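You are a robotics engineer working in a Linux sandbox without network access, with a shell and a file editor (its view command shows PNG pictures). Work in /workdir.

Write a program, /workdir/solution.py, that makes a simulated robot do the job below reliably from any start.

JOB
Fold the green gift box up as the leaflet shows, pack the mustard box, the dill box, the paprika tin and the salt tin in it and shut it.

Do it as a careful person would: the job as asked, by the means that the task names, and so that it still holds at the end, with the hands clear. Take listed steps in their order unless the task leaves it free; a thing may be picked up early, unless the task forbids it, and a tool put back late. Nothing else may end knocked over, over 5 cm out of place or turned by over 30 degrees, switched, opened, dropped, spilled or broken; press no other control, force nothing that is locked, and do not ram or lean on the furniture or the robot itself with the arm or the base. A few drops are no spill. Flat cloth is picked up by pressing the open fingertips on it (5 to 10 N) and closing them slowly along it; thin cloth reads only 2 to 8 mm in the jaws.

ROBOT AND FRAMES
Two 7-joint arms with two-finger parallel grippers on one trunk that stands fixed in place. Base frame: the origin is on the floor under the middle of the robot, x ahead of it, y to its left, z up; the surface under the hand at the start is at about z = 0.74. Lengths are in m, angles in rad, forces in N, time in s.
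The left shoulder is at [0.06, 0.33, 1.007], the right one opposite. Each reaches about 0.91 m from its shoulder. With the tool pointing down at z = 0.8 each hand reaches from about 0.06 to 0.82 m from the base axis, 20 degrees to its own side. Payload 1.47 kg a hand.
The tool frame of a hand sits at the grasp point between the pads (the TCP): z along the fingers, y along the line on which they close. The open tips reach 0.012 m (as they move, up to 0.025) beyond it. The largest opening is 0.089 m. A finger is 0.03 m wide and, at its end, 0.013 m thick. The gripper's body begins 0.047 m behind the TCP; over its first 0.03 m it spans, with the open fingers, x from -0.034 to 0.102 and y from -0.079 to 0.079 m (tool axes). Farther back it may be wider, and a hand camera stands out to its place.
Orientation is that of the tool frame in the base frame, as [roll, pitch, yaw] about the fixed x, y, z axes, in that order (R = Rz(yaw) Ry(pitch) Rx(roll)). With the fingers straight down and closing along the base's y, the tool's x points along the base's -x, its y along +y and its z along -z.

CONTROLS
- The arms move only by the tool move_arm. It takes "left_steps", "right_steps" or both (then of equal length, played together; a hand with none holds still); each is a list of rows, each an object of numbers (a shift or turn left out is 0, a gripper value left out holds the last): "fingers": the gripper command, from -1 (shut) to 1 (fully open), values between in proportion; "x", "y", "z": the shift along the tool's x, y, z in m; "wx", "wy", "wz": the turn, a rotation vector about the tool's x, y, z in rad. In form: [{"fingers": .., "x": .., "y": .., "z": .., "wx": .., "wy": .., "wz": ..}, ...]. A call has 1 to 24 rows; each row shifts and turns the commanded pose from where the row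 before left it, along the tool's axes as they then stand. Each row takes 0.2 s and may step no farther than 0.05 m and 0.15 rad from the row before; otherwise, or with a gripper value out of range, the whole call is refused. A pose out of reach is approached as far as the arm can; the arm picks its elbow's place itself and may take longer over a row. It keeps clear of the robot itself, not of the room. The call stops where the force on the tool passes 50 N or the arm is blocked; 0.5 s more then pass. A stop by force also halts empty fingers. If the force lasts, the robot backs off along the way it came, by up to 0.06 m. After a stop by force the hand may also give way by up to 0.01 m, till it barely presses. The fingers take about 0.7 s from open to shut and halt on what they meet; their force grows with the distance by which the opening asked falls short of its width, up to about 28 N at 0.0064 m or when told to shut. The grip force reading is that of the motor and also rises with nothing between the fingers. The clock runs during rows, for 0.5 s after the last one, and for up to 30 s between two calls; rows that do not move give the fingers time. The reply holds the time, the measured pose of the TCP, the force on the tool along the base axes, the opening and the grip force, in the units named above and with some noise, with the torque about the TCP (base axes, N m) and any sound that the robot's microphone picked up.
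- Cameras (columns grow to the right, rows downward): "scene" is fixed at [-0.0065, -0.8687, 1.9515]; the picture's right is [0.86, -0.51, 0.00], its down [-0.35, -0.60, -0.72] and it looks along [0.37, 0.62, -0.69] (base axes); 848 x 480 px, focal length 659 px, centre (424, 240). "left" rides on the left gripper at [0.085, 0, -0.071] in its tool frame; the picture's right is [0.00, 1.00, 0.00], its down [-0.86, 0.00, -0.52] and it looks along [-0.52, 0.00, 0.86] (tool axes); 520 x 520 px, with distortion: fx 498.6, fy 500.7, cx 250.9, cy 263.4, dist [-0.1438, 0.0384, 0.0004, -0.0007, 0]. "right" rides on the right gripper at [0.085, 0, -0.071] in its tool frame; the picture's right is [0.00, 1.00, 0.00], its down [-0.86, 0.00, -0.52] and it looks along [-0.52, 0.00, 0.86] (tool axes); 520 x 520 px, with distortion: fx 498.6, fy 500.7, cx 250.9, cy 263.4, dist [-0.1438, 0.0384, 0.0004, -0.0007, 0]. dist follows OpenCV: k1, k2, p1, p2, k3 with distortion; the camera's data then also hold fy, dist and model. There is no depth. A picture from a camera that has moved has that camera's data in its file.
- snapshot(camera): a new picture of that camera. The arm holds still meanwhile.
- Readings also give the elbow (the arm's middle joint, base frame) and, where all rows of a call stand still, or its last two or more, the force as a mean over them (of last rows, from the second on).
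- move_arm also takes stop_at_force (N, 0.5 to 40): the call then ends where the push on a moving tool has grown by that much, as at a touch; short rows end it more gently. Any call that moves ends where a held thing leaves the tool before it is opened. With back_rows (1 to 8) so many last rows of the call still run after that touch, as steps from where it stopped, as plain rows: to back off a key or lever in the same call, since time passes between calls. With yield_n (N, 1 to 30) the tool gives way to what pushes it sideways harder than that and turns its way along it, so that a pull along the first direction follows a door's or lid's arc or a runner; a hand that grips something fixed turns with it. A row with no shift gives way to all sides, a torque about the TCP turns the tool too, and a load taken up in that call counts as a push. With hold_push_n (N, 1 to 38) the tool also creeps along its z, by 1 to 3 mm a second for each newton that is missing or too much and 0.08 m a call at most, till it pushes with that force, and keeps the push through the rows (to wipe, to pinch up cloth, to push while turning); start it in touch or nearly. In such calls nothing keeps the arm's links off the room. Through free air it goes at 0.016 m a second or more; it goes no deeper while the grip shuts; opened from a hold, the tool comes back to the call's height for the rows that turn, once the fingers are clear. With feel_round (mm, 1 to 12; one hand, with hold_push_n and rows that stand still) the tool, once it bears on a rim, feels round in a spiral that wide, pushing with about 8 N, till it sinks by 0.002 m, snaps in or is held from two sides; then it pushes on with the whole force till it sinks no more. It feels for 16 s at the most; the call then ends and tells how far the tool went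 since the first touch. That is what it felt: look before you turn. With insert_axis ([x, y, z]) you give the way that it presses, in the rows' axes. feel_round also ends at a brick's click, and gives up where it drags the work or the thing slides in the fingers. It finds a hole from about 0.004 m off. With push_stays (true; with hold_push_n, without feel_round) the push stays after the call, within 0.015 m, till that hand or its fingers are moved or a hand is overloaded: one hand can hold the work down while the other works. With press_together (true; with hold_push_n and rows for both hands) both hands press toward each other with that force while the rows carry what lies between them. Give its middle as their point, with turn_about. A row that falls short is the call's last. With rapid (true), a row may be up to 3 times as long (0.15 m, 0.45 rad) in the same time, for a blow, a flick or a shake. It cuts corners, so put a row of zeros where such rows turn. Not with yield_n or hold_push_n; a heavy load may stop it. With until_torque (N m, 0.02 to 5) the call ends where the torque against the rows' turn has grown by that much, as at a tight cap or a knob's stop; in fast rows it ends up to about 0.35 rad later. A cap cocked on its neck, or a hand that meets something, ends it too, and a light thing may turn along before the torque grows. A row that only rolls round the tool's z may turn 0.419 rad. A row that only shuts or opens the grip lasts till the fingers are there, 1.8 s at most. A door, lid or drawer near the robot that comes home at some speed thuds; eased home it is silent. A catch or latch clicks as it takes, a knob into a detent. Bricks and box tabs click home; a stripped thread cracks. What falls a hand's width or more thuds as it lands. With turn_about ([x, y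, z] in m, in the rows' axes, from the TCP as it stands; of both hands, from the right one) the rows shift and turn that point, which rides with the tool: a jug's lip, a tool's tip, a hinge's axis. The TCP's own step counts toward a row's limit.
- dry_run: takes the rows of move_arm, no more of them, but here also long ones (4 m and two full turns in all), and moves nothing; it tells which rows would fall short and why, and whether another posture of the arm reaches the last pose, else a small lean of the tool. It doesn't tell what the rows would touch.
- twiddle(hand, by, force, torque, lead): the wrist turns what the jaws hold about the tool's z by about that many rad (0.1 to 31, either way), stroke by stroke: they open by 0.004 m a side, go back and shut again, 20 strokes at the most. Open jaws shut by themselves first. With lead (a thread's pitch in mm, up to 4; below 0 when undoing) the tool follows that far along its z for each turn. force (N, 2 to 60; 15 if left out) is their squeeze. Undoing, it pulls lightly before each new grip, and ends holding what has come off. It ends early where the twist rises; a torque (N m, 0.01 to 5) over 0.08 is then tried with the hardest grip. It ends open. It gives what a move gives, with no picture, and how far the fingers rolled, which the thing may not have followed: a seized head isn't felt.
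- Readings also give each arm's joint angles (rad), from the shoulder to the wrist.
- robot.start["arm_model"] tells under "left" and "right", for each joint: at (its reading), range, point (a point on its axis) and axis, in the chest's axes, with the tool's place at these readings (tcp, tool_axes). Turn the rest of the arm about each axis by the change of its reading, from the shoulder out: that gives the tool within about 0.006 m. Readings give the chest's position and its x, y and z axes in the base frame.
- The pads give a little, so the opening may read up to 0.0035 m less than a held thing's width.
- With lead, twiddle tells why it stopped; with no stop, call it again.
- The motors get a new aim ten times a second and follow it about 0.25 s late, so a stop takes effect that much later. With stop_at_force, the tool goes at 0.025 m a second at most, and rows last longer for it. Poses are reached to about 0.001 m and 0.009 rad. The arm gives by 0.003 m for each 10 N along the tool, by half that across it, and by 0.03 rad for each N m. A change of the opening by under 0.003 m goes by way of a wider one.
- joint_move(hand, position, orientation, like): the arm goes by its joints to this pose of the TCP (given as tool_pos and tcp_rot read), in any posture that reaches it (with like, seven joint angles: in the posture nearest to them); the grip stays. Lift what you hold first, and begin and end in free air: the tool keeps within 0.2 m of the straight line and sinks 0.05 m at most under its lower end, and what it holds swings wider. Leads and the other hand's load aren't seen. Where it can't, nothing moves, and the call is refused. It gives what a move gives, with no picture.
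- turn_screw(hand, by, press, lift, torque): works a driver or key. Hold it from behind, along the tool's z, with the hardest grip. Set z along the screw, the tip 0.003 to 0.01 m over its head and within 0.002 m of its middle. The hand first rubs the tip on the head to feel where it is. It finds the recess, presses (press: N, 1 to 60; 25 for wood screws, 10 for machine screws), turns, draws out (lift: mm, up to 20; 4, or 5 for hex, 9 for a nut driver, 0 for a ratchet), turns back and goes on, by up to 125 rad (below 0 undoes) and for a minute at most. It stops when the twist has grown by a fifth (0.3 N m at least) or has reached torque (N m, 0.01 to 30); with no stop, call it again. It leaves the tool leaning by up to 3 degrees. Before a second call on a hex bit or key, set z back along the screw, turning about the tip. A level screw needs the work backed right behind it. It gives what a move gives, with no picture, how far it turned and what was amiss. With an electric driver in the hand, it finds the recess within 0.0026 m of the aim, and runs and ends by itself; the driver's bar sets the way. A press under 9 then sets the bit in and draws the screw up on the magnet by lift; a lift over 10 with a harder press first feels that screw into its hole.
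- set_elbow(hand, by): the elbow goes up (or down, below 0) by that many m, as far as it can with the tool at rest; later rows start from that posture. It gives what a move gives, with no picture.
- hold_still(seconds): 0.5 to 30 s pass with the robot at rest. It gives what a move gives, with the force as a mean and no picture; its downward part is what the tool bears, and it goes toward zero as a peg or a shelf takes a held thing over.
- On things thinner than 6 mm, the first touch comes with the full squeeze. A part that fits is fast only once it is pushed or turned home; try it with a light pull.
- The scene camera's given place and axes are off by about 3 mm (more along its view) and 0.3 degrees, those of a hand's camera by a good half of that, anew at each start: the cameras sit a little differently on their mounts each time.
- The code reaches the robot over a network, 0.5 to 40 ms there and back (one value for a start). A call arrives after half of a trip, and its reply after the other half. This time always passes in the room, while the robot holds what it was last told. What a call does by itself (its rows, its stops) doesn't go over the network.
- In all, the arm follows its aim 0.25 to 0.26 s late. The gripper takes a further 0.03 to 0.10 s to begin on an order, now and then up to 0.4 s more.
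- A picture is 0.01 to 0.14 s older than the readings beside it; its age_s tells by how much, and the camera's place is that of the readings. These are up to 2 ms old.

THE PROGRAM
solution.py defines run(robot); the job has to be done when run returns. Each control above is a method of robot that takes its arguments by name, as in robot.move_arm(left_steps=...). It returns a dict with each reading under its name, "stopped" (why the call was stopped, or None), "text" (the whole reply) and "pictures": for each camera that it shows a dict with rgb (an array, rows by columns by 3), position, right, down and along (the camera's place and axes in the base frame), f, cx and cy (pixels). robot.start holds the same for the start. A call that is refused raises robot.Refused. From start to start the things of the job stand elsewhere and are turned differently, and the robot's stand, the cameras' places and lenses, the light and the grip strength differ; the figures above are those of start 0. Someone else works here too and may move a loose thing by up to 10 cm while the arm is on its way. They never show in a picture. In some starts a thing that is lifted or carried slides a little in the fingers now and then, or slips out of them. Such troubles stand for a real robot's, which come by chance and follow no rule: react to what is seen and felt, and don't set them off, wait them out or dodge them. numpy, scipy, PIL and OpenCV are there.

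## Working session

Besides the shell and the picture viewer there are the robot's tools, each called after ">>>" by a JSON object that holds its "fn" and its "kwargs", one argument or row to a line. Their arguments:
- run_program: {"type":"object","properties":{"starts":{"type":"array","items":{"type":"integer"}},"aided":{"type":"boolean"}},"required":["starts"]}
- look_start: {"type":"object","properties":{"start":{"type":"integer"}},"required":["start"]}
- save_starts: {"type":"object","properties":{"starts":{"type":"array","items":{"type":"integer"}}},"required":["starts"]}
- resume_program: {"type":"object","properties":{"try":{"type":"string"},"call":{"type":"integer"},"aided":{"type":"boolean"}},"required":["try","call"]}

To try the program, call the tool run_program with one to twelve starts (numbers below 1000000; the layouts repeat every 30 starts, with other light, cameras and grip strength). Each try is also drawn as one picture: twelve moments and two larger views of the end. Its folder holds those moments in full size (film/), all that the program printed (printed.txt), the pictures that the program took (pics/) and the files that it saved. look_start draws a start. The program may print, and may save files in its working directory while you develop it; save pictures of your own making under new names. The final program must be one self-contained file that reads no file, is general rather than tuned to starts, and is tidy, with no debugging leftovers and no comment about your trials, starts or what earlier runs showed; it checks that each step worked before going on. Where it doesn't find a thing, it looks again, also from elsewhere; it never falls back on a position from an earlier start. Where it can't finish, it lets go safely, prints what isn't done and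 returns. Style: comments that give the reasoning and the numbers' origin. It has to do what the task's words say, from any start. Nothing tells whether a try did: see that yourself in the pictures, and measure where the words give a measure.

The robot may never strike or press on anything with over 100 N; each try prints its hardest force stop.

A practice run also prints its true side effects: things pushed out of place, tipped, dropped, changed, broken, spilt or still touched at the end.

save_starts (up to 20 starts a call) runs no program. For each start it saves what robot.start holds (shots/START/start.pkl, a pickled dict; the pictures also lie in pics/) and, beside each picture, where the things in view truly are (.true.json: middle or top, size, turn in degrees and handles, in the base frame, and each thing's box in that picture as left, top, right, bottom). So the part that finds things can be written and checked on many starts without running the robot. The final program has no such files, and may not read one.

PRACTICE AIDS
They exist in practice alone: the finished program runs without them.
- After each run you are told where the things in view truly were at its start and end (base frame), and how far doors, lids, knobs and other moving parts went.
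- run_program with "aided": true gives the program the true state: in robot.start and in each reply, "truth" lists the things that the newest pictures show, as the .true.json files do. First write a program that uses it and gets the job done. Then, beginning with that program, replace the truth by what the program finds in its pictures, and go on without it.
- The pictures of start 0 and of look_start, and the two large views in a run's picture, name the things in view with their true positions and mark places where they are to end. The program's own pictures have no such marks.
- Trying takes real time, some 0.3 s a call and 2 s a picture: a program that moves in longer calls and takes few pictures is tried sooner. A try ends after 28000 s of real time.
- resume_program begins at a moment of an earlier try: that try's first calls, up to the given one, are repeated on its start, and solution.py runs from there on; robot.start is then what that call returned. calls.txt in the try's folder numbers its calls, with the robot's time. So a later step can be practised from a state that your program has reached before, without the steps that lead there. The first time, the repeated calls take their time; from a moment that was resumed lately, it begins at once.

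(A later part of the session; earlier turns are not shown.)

>>> {"fn": "run_program", "kwargs": {
  "starts": [18,48,78],
  "aided": true
}}

```text
start 18: the program crashed; ended at 13 s after 7 calls; force stops 0; side effects: none; picture: runs/011_start18/film.png
truly, at the start (base frame, m): green gift box middle [0.587, 0.082, 0.741], turned -92.0 degrees; mustard box middle [0.62, -0.382, 0.753], turned 16.0 degrees; green gift box inside top [0.591, 0.082, 0.743], turned -92.0 degrees; dill box middle [0.754, -0.429, 0.753], turned 16.0 degrees; paprika tin middle [0.737, -0.355, 0.753], turned 7.0 degrees; salt tin middle [0.637, -0.456, 0.753], turned 7.0 degrees; green gift box right front ear middle [0.498, -0.035, 0.741], turned to -0.0 degrees (shut 90.0, open 0.0); green gift box front wall middle [0.5, 0.085, 0.741], turned to -0.0 degrees (shut 90.0, open 0.0); green gift box right outer wall middle [0.583, -0.046, 0.741], turned to -0.0 degrees (shut 90.0, open 0.0); seasoning tray middle [0.687, -0.405, 0.746], turned 13.0 degrees; green gift box right wall top middle [0.582, -0.08, 0.741], turned to 0.0 degrees (shut 90.0, open 0.0); green gift box right inner wall middle [0.581, -0.114, 0.741], turned to 0.0 degrees (shut 90.0, open 0.0); green gift box left front ear middle [0.505, 0.205, 0.741], turned to -0.0 degrees (shut 90.0, open 0.0); green gift box right back ear middle [0.669, -0.04, 0.741], turned to 0.0 degrees (shut 90.0, open 0.0); green gift box back wall middle [0.674, 0.08, 0.741], turned to -0.0 degrees (shut 90.0, open 0.0); green gift box left outer wall middle [0.591, 0.211, 0.741], turned to -0.0 degrees (shut 90.0, open 0.0)
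truly, at the end (base frame, m): green gift box middle [0.586, 0.082, 0.741], turned -91.0 degrees; mustard box middle [0.62, -0.382, 0.753], turned 16.0 degrees; green gift box inside top [0.59, 0.082, 0.743], turned -91.0 degrees; dill box middle [0.754, -0.429, 0.753], turned 16.0 degrees; paprika tin middle [0.737, -0.355, 0.753], turned 7.0 degrees; salt tin middle [0.637, -0.456, 0.753], turned 7.0 degrees; green gift box back wall middle [0.674, 0.08, 0.741], turned to -0.0 degrees (shut 90.0, open 0.0); green gift box right back ear middle [0.67, -0.04, 0.742], turned to 0.0 degrees (shut 90.0, open 0.0); green gift box front wall middle [0.5, 0.083, 0.742], turned to 0.0 degrees (shut 90.0, open 0.0); green gift box left back ear middle [0.674, 0.2, 0.742], turned to 0.0 degrees (shut 90.0, open 0.0); green gift box lid middle [0.759, 0.078, 0.741], turned to 0.0 degrees (shut 90.0, open 0.0); green gift box right outer wall middle [0.584, -0.047, 0.742], turned to 0.0 degrees (shut 90.0, open 0.0); green gift box left outer wall middle [0.589, 0.211, 0.742], turned to 0.2 degrees (shut 90.0, open 0.0); green gift box right wall top middle [0.583, -0.081, 0.742], turned to 0.0 degrees (shut 90.0, open 0.0); green gift box left wall top middle [0.59, 0.244, 0.742], turned to -0.0 degrees (shut 90.0, open 0.0); green gift box right lid wing middle [0.757, -0.031, 0.742], turned to 0.0 degrees (shut 90.0, open 0.0)
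truly, parts that move: green gift box right front ear turns from 90 (shut) to 0 (open) degrees: -0 at the start, -0 to -0 on the way, 0 at the end; green gift box front wall turns from 90 (shut) to 0 (open) degrees: -0 at the start, -0 to -0 on the way, 0 at the end; green gift box right outer wall turns from 90 (shut) to 0 (open) degrees: -0 at the start, -0 to -0 on the way, 0 at the end; green gift box right wall top turns from 90 (shut) to 0 (open) degrees: 0 at the start, 0 to 0 on the way, 0 at the end; green gift box right inner wall turns from 90 (shut) to 0 (open) degrees: 0 at the start, 0 to 0 on the way, 0 at the end; green gift box left front ear turns from 90 (shut) to 0 (open) degrees: -0 at the start, -0 to -0 on the way, 0 at the end; green gift box right back ear turns from 90 (shut) to 0 (open) degrees: 0 at the start, 0 to 0 on the way, 0 at the end; green gift box back wall turns from 90 (shut) to 0 (open) degrees: -0 at the start, -0 to -0 on the way, -0 at the end
Traceback (most recent call last):
  File "solution.py", line 115, in run
    g.jm('right',*F(-130,80)[:2])
    ~~~~^^^^^^^^^^^^^^^^^^^^^^^^^
  File "solution.py", line 80, in jm
    s.last=s.r.joint_move(hand=h,position=[float(x) for x in p],orientation=[float(x) for x in Rot.from_matrix(R).as_euler('xyz')],like=[float(x) for x in q])
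           ~~~~~~~~~~~~~~^^^^^^^^^^^^^^^^^^^^^^^^^^^^^^^^^^^^^^^^^^^^^^^^^^^^^^^^^^^^^^^^^^^^^^^^^^^^^^^^^^^^^^^^^^^^^^^^^^^^^^^^^^^^^^^^^^^^^^^^^^^^^^^^^^^^^
Refused: it found no way there; nothing moved

start 48: the program crashed; ended at 14 s after 7 calls; force stops 0; side effects: gift box is still touched; picture: runs/011_start48/film.png
truly, at the start (base frame, m): green gift box middle [0.587, 0.082, 0.741], turned -92.0 degrees; mustard box middle [0.62, -0.382, 0.753], turned 16.0 degrees; green gift box inside top [0.591, 0.082, 0.743], turned -92.0 degrees; dill box middle [0.754, -0.429, 0.753], turned 16.0 degrees; paprika tin middle [0.737, -0.355, 0.753], turned 7.0 degrees; salt tin middle [0.637, -0.456, 0.753], turned 7.0 degrees; green gift box front wall middle [0.5, 0.085, 0.741], turned to -0.0 degrees (shut 90.0, open 0.0); green gift box right front ear middle [0.498, -0.035, 0.741], turned to -0.0 degrees (shut 90.0, open 0.0); green gift box left front ear middle [0.505, 0.205, 0.741], turned to -0.0 degrees (shut 90.0, open 0.0); seasoning tray middle [0.687, -0.405, 0.746], turned 13.0 degrees; green gift box right outer wall middle [0.583, -0.046, 0.741], turned to -0.0 degrees (shut 90.0, open 0.0); green gift box right wall top middle [0.582, -0.08, 0.741], turned to 0.0 degrees (shut 90.0, open 0.0); green gift box left outer wall middle [0.591, 0.211, 0.741], turned to -0.0 degrees (shut 90.0, open 0.0); green gift box right inner wall middle [0.581, -0.114, 0.741], turned to 0.0 degrees (shut 90.0, open 0.0); green gift box left wall top middle [0.592, 0.245, 0.741], turned to 0.0 degrees (shut 90.0, open 0.0); green gift box back wall middle [0.674, 0.08, 0.741], turned to -0.0 degrees (shut 90.0, open 0.0)
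truly, at the end (base frame, m): green gift box middle [0.587, 0.082, 0.741], turned -91.0 degrees; mustard box middle [0.62, -0.382, 0.753], turned 16.0 degrees; green gift box inside top [0.591, 0.082, 0.743], turned -91.0 degrees; dill box middle [0.754, -0.429, 0.753], turned 16.0 degrees; paprika tin middle [0.737, -0.355, 0.753], turned 7.0 degrees; salt tin middle [0.637, -0.456, 0.753], turned 7.0 degrees; green gift box back wall middle [0.674, 0.08, 0.742], turned to 0.0 degrees (shut 90.0, open 0.0); green gift box front wall middle [0.5, 0.083, 0.742], turned to 0.0 degrees (shut 90.0, open 0.0); green gift box right back ear middle [0.671, -0.04, 0.742], turned to 0.0 degrees (shut 90.0, open 0.0); green gift box left back ear middle [0.675, 0.2, 0.742], turned to 0.0 degrees (shut 90.0, open 0.0); green gift box lid middle [0.76, 0.079, 0.742], turned to -0.0 degrees (shut 90.0, open 0.0); green gift box right outer wall middle [0.585, -0.047, 0.742], turned to 0.0 degrees (shut 90.0, open 0.0); green gift box left outer wall middle [0.589, 0.211, 0.742], turned to 0.0 degrees (shut 90.0, open 0.0); green gift box right wall top middle [0.584, -0.081, 0.742], turned to -0.0 degrees (shut 90.0, open 0.0); green gift box left wall top middle [0.59, 0.245, 0.742], turned to -0.0 degrees (shut 90.0, open 0.0); green gift box right lid wing middle [0.758, -0.031, 0.742], turned to 0.0 degrees (shut 90.0, open 0.0)
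truly, parts that move: green gift box front wall turns from 90 (shut) to 0 (open) degrees: -0 at the start, -0 to -0 on the way, 0 at the end; green gift box right front ear turns from 90 (shut) to 0 (open) degrees: -0 at the start, -0 to -0 on the way, 0 at the end; green gift box left front ear turns from 90 (shut) to 0 (open) degrees: -0 at the start, -0 to -0 on the way, 0 at the end; green gift box right outer wall turns from 90 (shut) to 0 (open) degrees: -0 at the start, -0 to 0.1 on the way, 0 at the end; green gift box right wall top turns from 90 (shut) to 0 (open) degrees: 0 at the start, 0 to 0 on the way, -0 at the end; green gift box left outer wall turns from 90 (shut) to 0 (open) degrees: -0 at the start, -0 to -0 on the way, 0 at the end; green gift box right inner wall turns from 90 (shut) to 0 (open) degrees: 0 at the start, 0 to 0 on the way, 0 at the end; green gift box left wall top turns from 90 (shut) to 0 (open) degrees: 0 at the start, 0 to 0 on the way, -0 at the end
Traceback (most recent call last):
  File "solution.py", line 115, in run
    g.jm('right',*F(-130,80)[:2])
    ~~~~^^^^^^^^^^^^^^^^^^^^^^^^^
  File "solution.py", line 80, in jm
    s.last=s.r.joint_move(hand=h,position=[float(x) for x in p],orientation=[float(x) for x in Rot.from_matrix(R).as_euler('xyz')],like=[float(x) for x in q])
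           ~~~~~~~~~~~~~~^^^^^^^^^^^^^^^^^^^^^^^^^^^^^^^^^^^^^^^^^^^^^^^^^^^^^^^^^^^^^^^^^^^^^^^^^^^^^^^^^^^^^^^^^^^^^^^^^^^^^^^^^^^^^^^^^^^^^^^^^^^^^^^^^^^^^
Refused: it found no way there; nothing moved

start 78: the program crashed; ended at 10 s after 6 calls; force stops 0; side effects: none; picture: runs/011_start78/film.png
truly, at the start (base frame, m): green gift box middle [0.587, 0.082, 0.741], turned -92.0 degrees; mustard box middle [0.62, -0.382, 0.753], turned 16.0 degrees; green gift box inside top [0.591, 0.082, 0.743], turned -92.0 degrees; dill box middle [0.754, -0.429, 0.753], turned 16.0 degrees; paprika tin middle [0.737, -0.355, 0.753], turned 7.0 degrees; salt tin middle [0.637, -0.456, 0.753], turned 7.0 degrees; green gift box front wall middle [0.5, 0.085, 0.741], turned to -0.0 degrees (shut 90.0, open 0.0); green gift box right front ear middle [0.498, -0.035, 0.741], turned to -0.0 degrees (shut 90.0, open 0.0); green gift box left front ear middle [0.505, 0.205, 0.741], turned to -0.0 degrees (shut 90.0, open 0.0); green gift box right outer wall middle [0.583, -0.046, 0.741], turned to -0.0 degrees (shut 90.0, open 0.0); green gift box left outer wall middle [0.591, 0.211, 0.741], turned to -0.0 degrees (shut 90.0, open 0.0); green gift box right wall top middle [0.582, -0.08, 0.741], turned to 0.0 degrees (shut 90.0, open 0.0); green gift box left wall top middle [0.592, 0.245, 0.741], turned to 0.0 degrees (shut 90.0, open 0.0); green gift box back wall middle [0.674, 0.08, 0.741], turned to -0.0 degrees (shut 90.0, open 0.0); green gift box right inner wall middle [0.581, -0.114, 0.741], turned to 0.0 degrees (shut 90.0, open 0.0); green gift box left inner wall middle [0.593, 0.278, 0.741], turned to 0.0 degrees (shut 90.0, open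 0.0)
truly, at the end (base frame, m): green gift box middle [0.586, 0.082, 0.742], turned -91.0 degrees; mustard box middle [0.62, -0.382, 0.753], turned 16.0 degrees; green gift box inside top [0.59, 0.082, 0.743], turned -91.0 degrees; dill box middle [0.754, -0.429, 0.753], turned 16.0 degrees; paprika tin middle [0.737, -0.355, 0.753], turned 7.0 degrees; salt tin middle [0.637, -0.456, 0.753], turned 7.0 degrees; green gift box front wall middle [0.499, 0.084, 0.742], turned to 0.0 degrees (shut 90.0, open 0.0); green gift box back wall middle [0.673, 0.08, 0.741], turned to 0.0 degrees (shut 90.0, open 0.0); green gift box left outer wall middle [0.588, 0.211, 0.742], turned to 0.1 degrees (shut 90.0, open 0.0); green gift box left front ear middle [0.503, 0.204, 0.742], turned to 0.0 degrees (shut 90.0, open 0.0); green gift box left back ear middle [0.674, 0.2, 0.742], turned to 0.0 degrees (shut 90.0, open 0.0); green gift box right outer wall middle [0.583, -0.047, 0.742], turned to 0.0 degrees (shut 90.0, open 0.0); green gift box left wall top middle [0.589, 0.245, 0.742], turned to -0.0 degrees (shut 90.0, open 0.0); green gift box right front ear middle [0.497, -0.036, 0.742], turned to 0.0 degrees (shut 90.0, open 0.0); green gift box right back ear middle [0.668, -0.04, 0.742], turned to 0.0 degrees (shut 90.0, open 0.0); green gift box lid middle [0.758, 0.078, 0.742], turned to 0.0 degrees (shut 90.0, open 0.0)
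truly, parts that move: green gift box front wall turns from 90 (shut) to 0 (open) degrees: -0 at the start, -0 to -0 on the way, 0 at the end; green gift box right front ear turns from 90 (shut) to 0 (open) degrees: -0 at the start, -0 to -0 on the way, 0 at the end; green gift box left front ear turns from 90 (shut) to 0 (open) degrees: -0 at the start, -0 to -0 on the way, 0 at the end; green gift box right outer wall turns from 90 (shut) to 0 (open) degrees: -0 at the start, -0 to -0 on the way, 0 at the end; green gift box left outer wall turns from 90 (shut) to 0 (open) degrees: -0 at the start, -0 to 0.1 on the way, 0.1 at the end; green gift box right wall top turns from 90 (shut) to 0 (open) degrees: 0 at the start, 0 to 0 on the way, -0 at the end; green gift box left wall top turns from 90 (shut) to 0 (open) degrees: 0 at the start, 0 to 0 on the way, -0 at the end; green gift box back wall turns from 90 (shut) to 0 (open) degrees: -0 at the start, -0 to -0 on the way, 0 at the end
Traceback (most recent call last):
  File "solution.py", line 136, in run
    g.jm('right',*P(0,-20,100,(0,sind(30),-cosd(30)),(0,-1,0),80,(15,0))[:2])
    ~~~~^^^^^^^^^^^^^^^^^^^^^^^^^^^^^^^^^^^^^^^^^^^^^^^^^^^^^^^^^^^^^^^^^^^^^
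  File "solution.py", line 80, in jm
    s.last=s.r.joint_move(hand=h,position=[float(x) for x in p],orientation=[float(x) for x in Rot.from_matrix(R).as_euler('xyz')],like=[float(x) for x in q])
           ~~~~~~~~~~~~~~^^^^^^^^^^^^^^^^^^^^^^^^^^^^^^^^^^^^^^^^^^^^^^^^^^^^^^^^^^^^^^^^^^^^^^^^^^^^^^^^^^^^^^^^^^^^^^^^^^^^^^^^^^^^^^^^^^^^^^^^^^^^^^^^^^^^^
Refused: it found no way there; nothing moved
```

```bash
cd /workdir; for R in $(ls -d runs/*|tail -3); do echo $R; cat $R/log.txt | cut -c1-200; done
```

```text
runs/011_start18
jm left t 4.0 want [ 0.44  0.51 -0.    1.73  0.    0.9   0.4 ] err 0.0 got [0.443, 0.513, -0.005, 1.724, 0.005, 0.906, 0.398] None
dragged t9.1 l tip [584.9  99.1 741.3] e [0. 0. 0.] F [ 1.5 -1.8 10.3] o90.7 [0.586, 0.082, 0.741] -91.0 0  
up t10.0 l tip [580.6 102.9 792. ] e [-4.1  3.7 -8.6] F [ 0.6 -0.2  0.2] o89.1 [0.586, 0.082, 0.741] -91.0 0  
runs/011_start48
jm left t 4.1 want [ 0.44  0.51 -0.    1.73  0.    0.9   0.4 ] err 0.0 got [0.447, 0.513, -0.009, 1.726, 0.005, 0.902, 0.398] None
dragged t9.8 l tip [584.6  96.6 741.4] e [0. 0. 0.] F [ 1.1 -2.1  8.4] o90.7 [0.587, 0.082, 0.741] -91.0 0  
up t10.7 l tip [585.8  98.7 762.7] e [0. 0. 0.] F [ 0.2 -0.8  3.2] o88.9 [0.587, 0.082, 0.741] -91.0 0  stopped in row 2 (left hand): the held thing left the tool; the comman
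runs/011_start78
jm left t 4.2 want [ 0.44  0.51 -0.    1.73  0.    0.9   0.4 ] err 0.0 got [0.456, 0.515, -0.016, 1.724, 0.005, 0.902, 0.403] None
dragged t9.3 l tip [583.3  97.1 741.1] e [0. 0. 0.] F [ 2.  -3.   9.3] o90.9 [0.586, 0.082, 0.741] -91.0 0  
up t10.2 l tip [583.1  97.9 762.3] e [0. 0. 0.] F [ 0.9 -0.8  3.4] o89.1 [0.586, 0.082, 0.742] -91.0 0  stopped in row 2 (left hand): the held thing left the tool; the comman
```

```bash
cd /workdir; ls; ls dev runs
```

```text
dev
pics
runs
shots
solution.py
start0
dev:
e2.py
e3.py
e4.py
e5.py
hand.py
lib0.py
lib1.py
m.png
mont.py
ortho.png
ortho.py
ortho_raw.png
sheet.py
sheet0.png
sheet12.png
sheet18.png
sheet24.png
sheet6.png
top.py

runs:
002_start1
004_start0
005_start0
006_start18
007_start18
008_start18
010_start18
010_start48
010_start78
011_start18
011_start48
011_start78
```

```bash
cd /workdir; cat dev/lib1.py; echo ------; cat dev/e5.py; echo -----; cat dev/hand.py
```

```text
import numpy as np, cv2, json, math, pickle
from scipy.spatial.transform import Rotation as Rot
np.set_printoptions(precision=4,suppress=True,linewidth=170)
def rpy(r): return Rot.from_euler('xyz', r).as_matrix()
def rv(v): return cv2.Rodrigues(np.asarray(v,float))[0]
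def logr(R): return Rot.from_matrix(R).as_rotvec()
def unit(v): v=np.asarray(v,float); return v/np.linalg.norm(v)
def frame(z,x):
    z=unit(z); x=np.asarray(x,float); x=unit(x-z*(x@z)); return np.array([x,np.cross(z,x),z]).T
def tipz(o): return math.sqrt(0.055**2-(o/2-0.009)**2)-0.02976
import os,time
START=int(os.getcwd().split('start')[-1]) if 'start' in os.getcwd() else -1
def log(*a):
    with open('log.txt','a') as f: print(*a,file=f)
def sind(a): return math.sin(math.radians(a))
def cosd(a): return math.cos(math.radians(a))
CHEST=np.array([0,0,1.007])
class Arm:
    def __init__(s,m,side):
        s.at=np.array(m['at']); s.pt=np.array(m['point'])+CHEST; s.ax=np.array([unit(a) for a in m['axis']])
        s.lim=np.array(m['range']); s.tcp=np.array(m['tcp'])+CHEST; s.R0=Rot.from_matrix(np.array(m['tool_axes']).T).as_matrix(); s.side=side
    def fk(s,q):
        R=np.eye(3); t=np.zeros(3); P=np.zeros((7,3)); A=np.zeros((7,3))
        for i in range(7):
            P[i]=R@s.pt[i]+t; A[i]=R@s.ax[i]
            Ri=rv(s.ax[i]*(q[i]-s.at[i])); t=t+R@(s.pt[i]-Ri@s.pt[i]); R=R@Ri
        return R@s.tcp+t,R@s.R0,P,A
    def ik(s,p,R,q,null=0.3,it=60):
        q=np.array(q,float)
        for k in range(it):
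            p1,R1,P,A=s.fk(q); e=np.r_[p-p1,0.3*logr(R@R1.T)]
            J=np.vstack([np.cross(A,p1-P).T,0.3*A.T]); Ji=J.T@np.linalg.inv(J@J.T+1e-4*np.eye(6))
            g=np.zeros(7); g[2]=-q[2]
            dq=Ji@e+(null*(np.eye(7)-Ji@J)@g if k<it-8 else 0)
            dq*=min(1,0.4/(np.abs(dq).max()+1e-9)); q=np.clip(q+dq,s.lim[:,0]+0.02,s.lim[:,1]-0.02)
            if np.abs(dq).max()<1e-4: break
        return q,np.linalg.norm(e)
    def solve(s,p,R):
        d=p-0.2*R[:,2]-s.pt[0]; best=None
        for q7 in (0,-2,2):
            q=np.array([math.atan2(d[1],d[0])*s.ax[0][2],0,0,1.6,0,1.2,q7])
            q,e=s.ik(p,R,q); c=e*1000+abs(q[2])+0.2*abs(q[6])+0.2*abs(q[4])
            if best is None or c<best[0]: best=(c,q,e)
        return best[1],best[2]
class Rig:
    def __init__(s, robot, model=None):
        s.r=robot; s.last=robot.start
        m=robot.start.get('arm_model',model)
        s.arm={h:Arm(m[h],h) for h in ('left','right')}
        s.cmd={h:s.meas(h) for h in s.arm}; s.truth={}; s.note(s.last)
    def note(s,r):
        s.fresh=[]
        for t in r.get('truth',[]): s.truth[t['name'].replace('green gift box ','')]=t; s.fresh.append(t['name'].replace('green gift box ',''))
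    def meas(s,h): return np.array(s.last[h+'_tool_pos']), rpy(s.last[h+'_tcp_rot'])
    def rows(s,h,path,step=0.04,ang=0.14):
        p0,R0=s.cmd[h]; out=[]
        for wp in path:
            p,R=wp[:2]; w=logr(R0.T@R)
            n=max(1,int(np.ceil(np.linalg.norm(p-p0)/step)),int(np.ceil(np.linalg.norm(w)/ang)))
            Rc=R0
            for i in range(n):
                d=Rc.T@(p-p0)/n
                row={k:float(v) for k,v in zip(('x','y','z','wx','wy','wz'),np.r_[d,w/n])}
                if len(wp)>2 and wp[2] is not None: row['fingers']=float(np.clip(wp[2]/0.089*2-1,-1,1))
                Rc=Rc@rv(w/n); out.append((row,(p0+(p-p0)*(i+1)/n,Rc)))
            p0,R0=p,R
        return out
    def go(s,left=None,right=None,step=0.04,**kw):
        rows={h:s.rows(h,p,step) for h,p in (('left',left),('right',right)) if p}
        n=max(len(r) for r in rows.values())
        for r in rows.values(): r+=[({'x':0.},r[-1][1])]*(n-len(r))
        for i in range(0,n,24):
            s.last=s.r.move_arm(**{h+'_steps':[x[0] for x in r[i:i+24]] for h,r in rows.items()},**kw); s.note(s.last)
            soft=s.last['stopped'] or 'hold_push_n' in kw or 'yield_n' in kw
            for h,r in rows.items(): s.cmd[h]=s.meas(h) if soft else r[i:i+24][-1][1]
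            if s.last['stopped']: break
        return s.last
    def jm(s,h,p,R):
        q,e=s.arm[h].solve(p,R)
        s.last=s.r.joint_move(hand=h,position=[float(x) for x in p],orientation=[float(x) for x in Rot.from_matrix(R).as_euler('xyz')],like=[float(x) for x in q])
        s.note(s.last); s.cmd[h]=(p,R); log('jm',h,'t',s.last['t'],'want',q.round(2),'err',round(e,4),'got',s.last[h+'_joint angles'],s.last['stopped'])
    def snap(s,c):
        r=s.r.snapshot(camera=c); s.note(r); return r['pictures'][c]
    def still(s,t): s.last=s.r.hold_still(seconds=t); s.note(s.last)
    def box(s):
        T=s.truth; c=np.array(T['green gift box']['centre']); y=math.radians(T['green gift box']['yaw'])
        return np.array([c[0],c[1],0.74]),rv([0,0,y])
    def pr(s,tag,h,B=None):
        l=s.last; p,R=s.meas(h); f=np.array(l.get(h+'_mean force',l[h+'_ft_force'])); e=(p-s.cmd[h][0])*1000
        tip=p+R[:,2]*tipz(l[h+'_opening'])
        if B: tip=B[1].T@(tip-B[0]); f=B[1].T@f; e=B[1].T@e
        b=s.truth.get('green gift box',{})
        log('%s t%.1f %s tip'%(tag,l['t'],h[0]),(tip*1000).round(1),'e',e.round(1),'F',f.round(1),'o%.1f'%(l[h+'_opening']*1000),b.get('centre'),b.get('yaw'),b.get('tilt'),
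          ' '.join('%s=%.0f'%(''.join(w[0] for w in n.split()),s.truth[n]['now']) for n in s.fresh if abs(s.truth[n].get('now',0))>=0.5),(l['stopped'] or '')[:70])

    def P(s,u,v,w,z=(0,0,-1),x=(0,1,0),o=0.,off=(0,0)):
        B=s.B; R=B[1]@frame(z,x)
        return (B[0]+B[1]@np.array([u,v,w])/1000-R@np.array([off[0]/1000,off[1]/1000,tipz(o/1000)]),R,o/1000)
    def drag(s,h,path,x=(0,1,0)):
        s.B=s.box(); p,R,o=s.P(0,0,6,x=x,o=89); s.jm(h,p+[0,0,0.08],R)
        s.go(**{h:[(p,R,o)]}); s.go(**{h:[(p,R)]*3},hold_push_n=10)
        y0=math.atan2(s.B[1][1,0],s.B[1][0,0]); z=s.cmd[h][0][2]
        s.cmd[h]=(np.array([p[0],p[1],z]),R)
        wps=[(np.array([a,b,z]),rv([0,0,math.radians(c)-y0])@R) for a,b,c in path]
        s.go(**{h:wps},step=0.015,hold_push_n=10); s.pr('dragged',h)
        s.go(**{h:[(s.cmd[h][0]+[0,0,0.06],s.cmd[h][1])]}); s.pr('up',h); s.cmd[h]=s.meas(h); s.B=s.box()
------
def run(robot):
    g=Rig(robot); P=g.P
    g.drag('left',[(0.58,0.10,0)],x=(0,-1,0) if 0 else (0,1,0))
    B=g.B
    if START in (18,48):
        zl=(0,-sind(22),-cosd(22))
        g.go(left=[P(0,38,40,zl,o=80,off=(-15,0)),P(0,24,5,zl,o=80,off=(15,0))] if 0 else [P(0,50,40,zl,o=80,off=(15,0)),P(0,50,5,zl,o=80,off=(15,0))])
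        F=lambda v,w,lean=0: P(0,v,w,(0,sind(lean),-cosd(lean)),(0,-1,0),30,(-15,0))
        g.jm('right',*F(-130,80)[:2])
        g.go(left=[g.cmd['left']]*4,hold_push_n=25,push_stays=True); g.pr('press','left',B); B=g.B=g.box()
        g.go(right=[F(-125,8)]); g.go(right=[F(-122,0),F(-118,0)],step=0.003); g.pr('near','right',B)
        g.go(right=[g.cmd['right']]*3,hold_push_n=8,insert_axis=[-1,0,0]); g.pr('push','right',B)
        a0=0
        for a1 in (10,25,40,55):
            p,R=g.cmd['right']; am=(a0+a1)/2
            e=lambda a: B[1]@np.array([0,-0.061*cosd(a),0.061*sind(a)])
            ax=R.T@(-e(am)/0.061)
            g.go(right=[(p+e(a)-e(a0),R) for a in np.linspace(a0,a1,5)[1:]],hold_push_n=7,insert_axis=[float(x) for x in ax]); g.pr('arc%d'%a1,'right',B); a0=a1
        arc=lambda a,lean,r=50: F(-56.5-r*cosd(a)-1.5*sind(a),1.5+r*sind(a)-1.5*cosd(a),lean)
        g.go(right=[arc(70,20),arc(80,30),arc(90,30)],step=0.01); g.still(2); g.pr('90','right',B)
        def cyc(top,hold=1.0):
            g.go(right=[arc(a,30) for a in list(range(60,top,15))+[top]]); g.still(hold); g.pr('top%d'%top,'right',B)
            g.go(right=[arc(a,30) for a in range(top-15,50,-15)]+[F(-115,35,30)]); g.pr('  rest','right',B)
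        g.go(right=[F(-115,35,30)]); g.pr('  rest','right',B)
        if START==18:
            for top in (110,130,145,160): cyc(top)
        else:
            cyc(130); cyc(130,10); cyc(130); g.still(10); g.pr('later','right',B)
    else:
        g.jm('right',*P(0,-20,100,(0,sind(30),-cosd(30)),(0,-1,0),80,(15,0))[:2])
        F=lambda v,w,lean=0: P(0,v,w,(0,-sind(lean),-cosd(lean)),(0,1,0),0,(-15,0))
        g.go(left=[F(292,60),F(292,8)],right=[P(0,-45,5,(0,sind(30),-cosd(30)),(0,-1,0),80,(15,0))])
        g.go(right=[g.cmd['right']]*4,hold_push_n=20,push_stays=True); g.pr('press','right',B); B=g.B=g.box()
        g.snap('left')
        g.go(left=[F(288,0),F(283,0)],step=0.003); g.pr('near','left',B)
        g.go(left=[g.cmd['left']]*3,hold_push_n=3,insert_axis=[-1,0,0]); g.pr('push','left',B); g.snap('scene')
        a0=0
        for a1 in (5,10,20,30,40,50,60):
            p,R=g.cmd['left']; am=(a0+a1)/2
            e=lambda a: B[1]@np.array([0,0.226*cosd(a),0.226*sind(a)])
            ax=R.T@(-e(am)/0.226)
            g.go(left=[(p+e(a)-e(a0),R) for a in np.linspace(a0,a1,7)[1:]],hold_push_n=2,insert_axis=[float(x) for x in ax]); g.pr('arc%d'%a1,'left',B); a0=a1
    g.snap('scene')
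-----
import numpy as np, cv2, sys, json, pickle
from scipy.spatial.transform import Rotation as Rot
def tipz(o): return 25-13*(o/89)**2
def hexa(x0,x1,y0,y1,z0,z1,x0b=None,x1b=None,y0b=None,y1b=None):
    # z0 = front face, z1 = back face
    x0b=x0 if x0b is None else x0b; x1b=x1 if x1b is None else x1b; y0b=y0 if y0b is None else y0b; y1b=y1 if y1b is None else y1b
    return np.array([[x0,y0,z0],[x1,y0,z0],[x1,y1,z0],[x0,y1,z0],[x0b,y0b,z1],[x1b,y0b,z1],[x1b,y1b,z1],[x0b,y1b,z1]],float)
def parts(o):
    t=tipz(o); h=o/2; P={}
    for s,n in ((1,'+'),(-1,'-')):
        m=np.array([1,s,1])
        P['pad'+n]=hexa(-15,15,h,h+7.5,t,t-39)*m
        P['rib'+n]=hexa(-8,8,h+7,h+13,t-6,t-42)*m
        P['fing'+n]=hexa(-13,13,h+3,h+17,t-39,t-60,y1b=h+33)*m
        P['link'+n]=hexa(-14,14,h+3,h+17,t-42,-48,y0b=10,y1b=30)*m
        P['knuck'+n]=hexa(-7,7,62,79,-42,-68,y0b=66,y1b=82)*m
        P['knuck2'+n]=hexa(-7,7,66,82,-68,-92,y0b=40,y1b=52)*m
    P['body']=hexa(-21,21,-48,48,-47,-150,-37,37,-48,48)
    P['box']=hexa(-57,-33,-19,19,-78,-118)
    c=hexa(-14,14,-14,14,0,-28)@Rot.from_rotvec([0,-0.544,0]).as_matrix().T+[85,0,-71]
    P['cam']=c
    P['stalk']=hexa(80,92,-6,6,-86,-120,30,42)
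    P['flange']=hexa(-40,40,-40,40,-150,-250)
    return P
EDGES=[(0,1),(1,2),(2,3),(3,0),(4,5),(5,6),(6,7),(7,4),(0,4),(1,5),(2,6),(3,7)]
if __name__=='__main__':
    from ortho import proj
    ims=[]
    for k,n in ((0,3),(1,7),(2,9),(3,12),(4,14)):
        l=pickle.load(open(f'runs/006_start18/st{k}.pkl','rb')); f=f'runs/006_start18/pics/{n:03d}_right'
        c=json.load(open(f+'.json')); im=cv2.resize(cv2.imread(f+'.png'),None,fx=2,fy=2,interpolation=cv2.INTER_CUBIC)
        im=(255*(im/255.)**0.6).astype(np.uint8)
        R=Rot.from_euler('xyz',l['left_tcp_rot']).as_matrix(); p=np.array(l['left_tool_pos'])
        for nme,V in parts(l['left_opening']*1000).items():
            px=(proj(c,V/1000@R.T+p)*2+0.5)
            for a,b in EDGES: cv2.line(im,tuple(px[a].round().astype(int)),tuple(px[b].round().astype(int)),(0,255,0),1)
        ims.append(im[240:960,200:900])
    cv2.imwrite('dev/m.png',np.vstack([np.hstack(ims[1:3]),np.hstack(ims[3:5])]))
```

```bash
cd /workdir; cat runs/011_start18/log.txt; cat runs/011_start18/calls.txt; ls runs/011_start18 runs/011_start18/film; cat runs/010_start18/log.txt | head -20
```

```text
jm left t 4.0 want [ 0.44  0.51 -0.    1.73  0.    0.9   0.4 ] err 0.0 got [0.443, 0.513, -0.005, 1.724, 0.005, 0.906, 0.398] None
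dragged t9.1 l tip [584.9  99.1 741.3] e [0. 0. 0.] F [ 1.5 -1.8 10.3] o90.7 [0.586, 0.082, 0.741] -91.0 0  
up t10.0 l tip [580.6 102.9 792. ] e [-4.1  3.7 -8.6] F [ 0.6 -0.2  0.2] o89.1 [0.586, 0.082, 0.741] -91.0 0  
1 4.0 s joint_move
2 5.1 s move_arm
3 6.2 s move_arm
4 9.1 s move_arm
5 10.0 s move_arm
6 13.2 s move_arm
runs/011_start18:
calls.txt
film
film.png
log.txt
pics
printed.txt
solution.py

runs/011_start18/film:
00_0s.png
01_0s.png
02_5s.png
03_5s.png
04_5s.png
05_5s.png
06_13s.png
07_13s.png
08_13s.png
09_13s.png
10_13s.png
11_13s.pngcat: runs/010_start18/log.txt: No such file or directory
```

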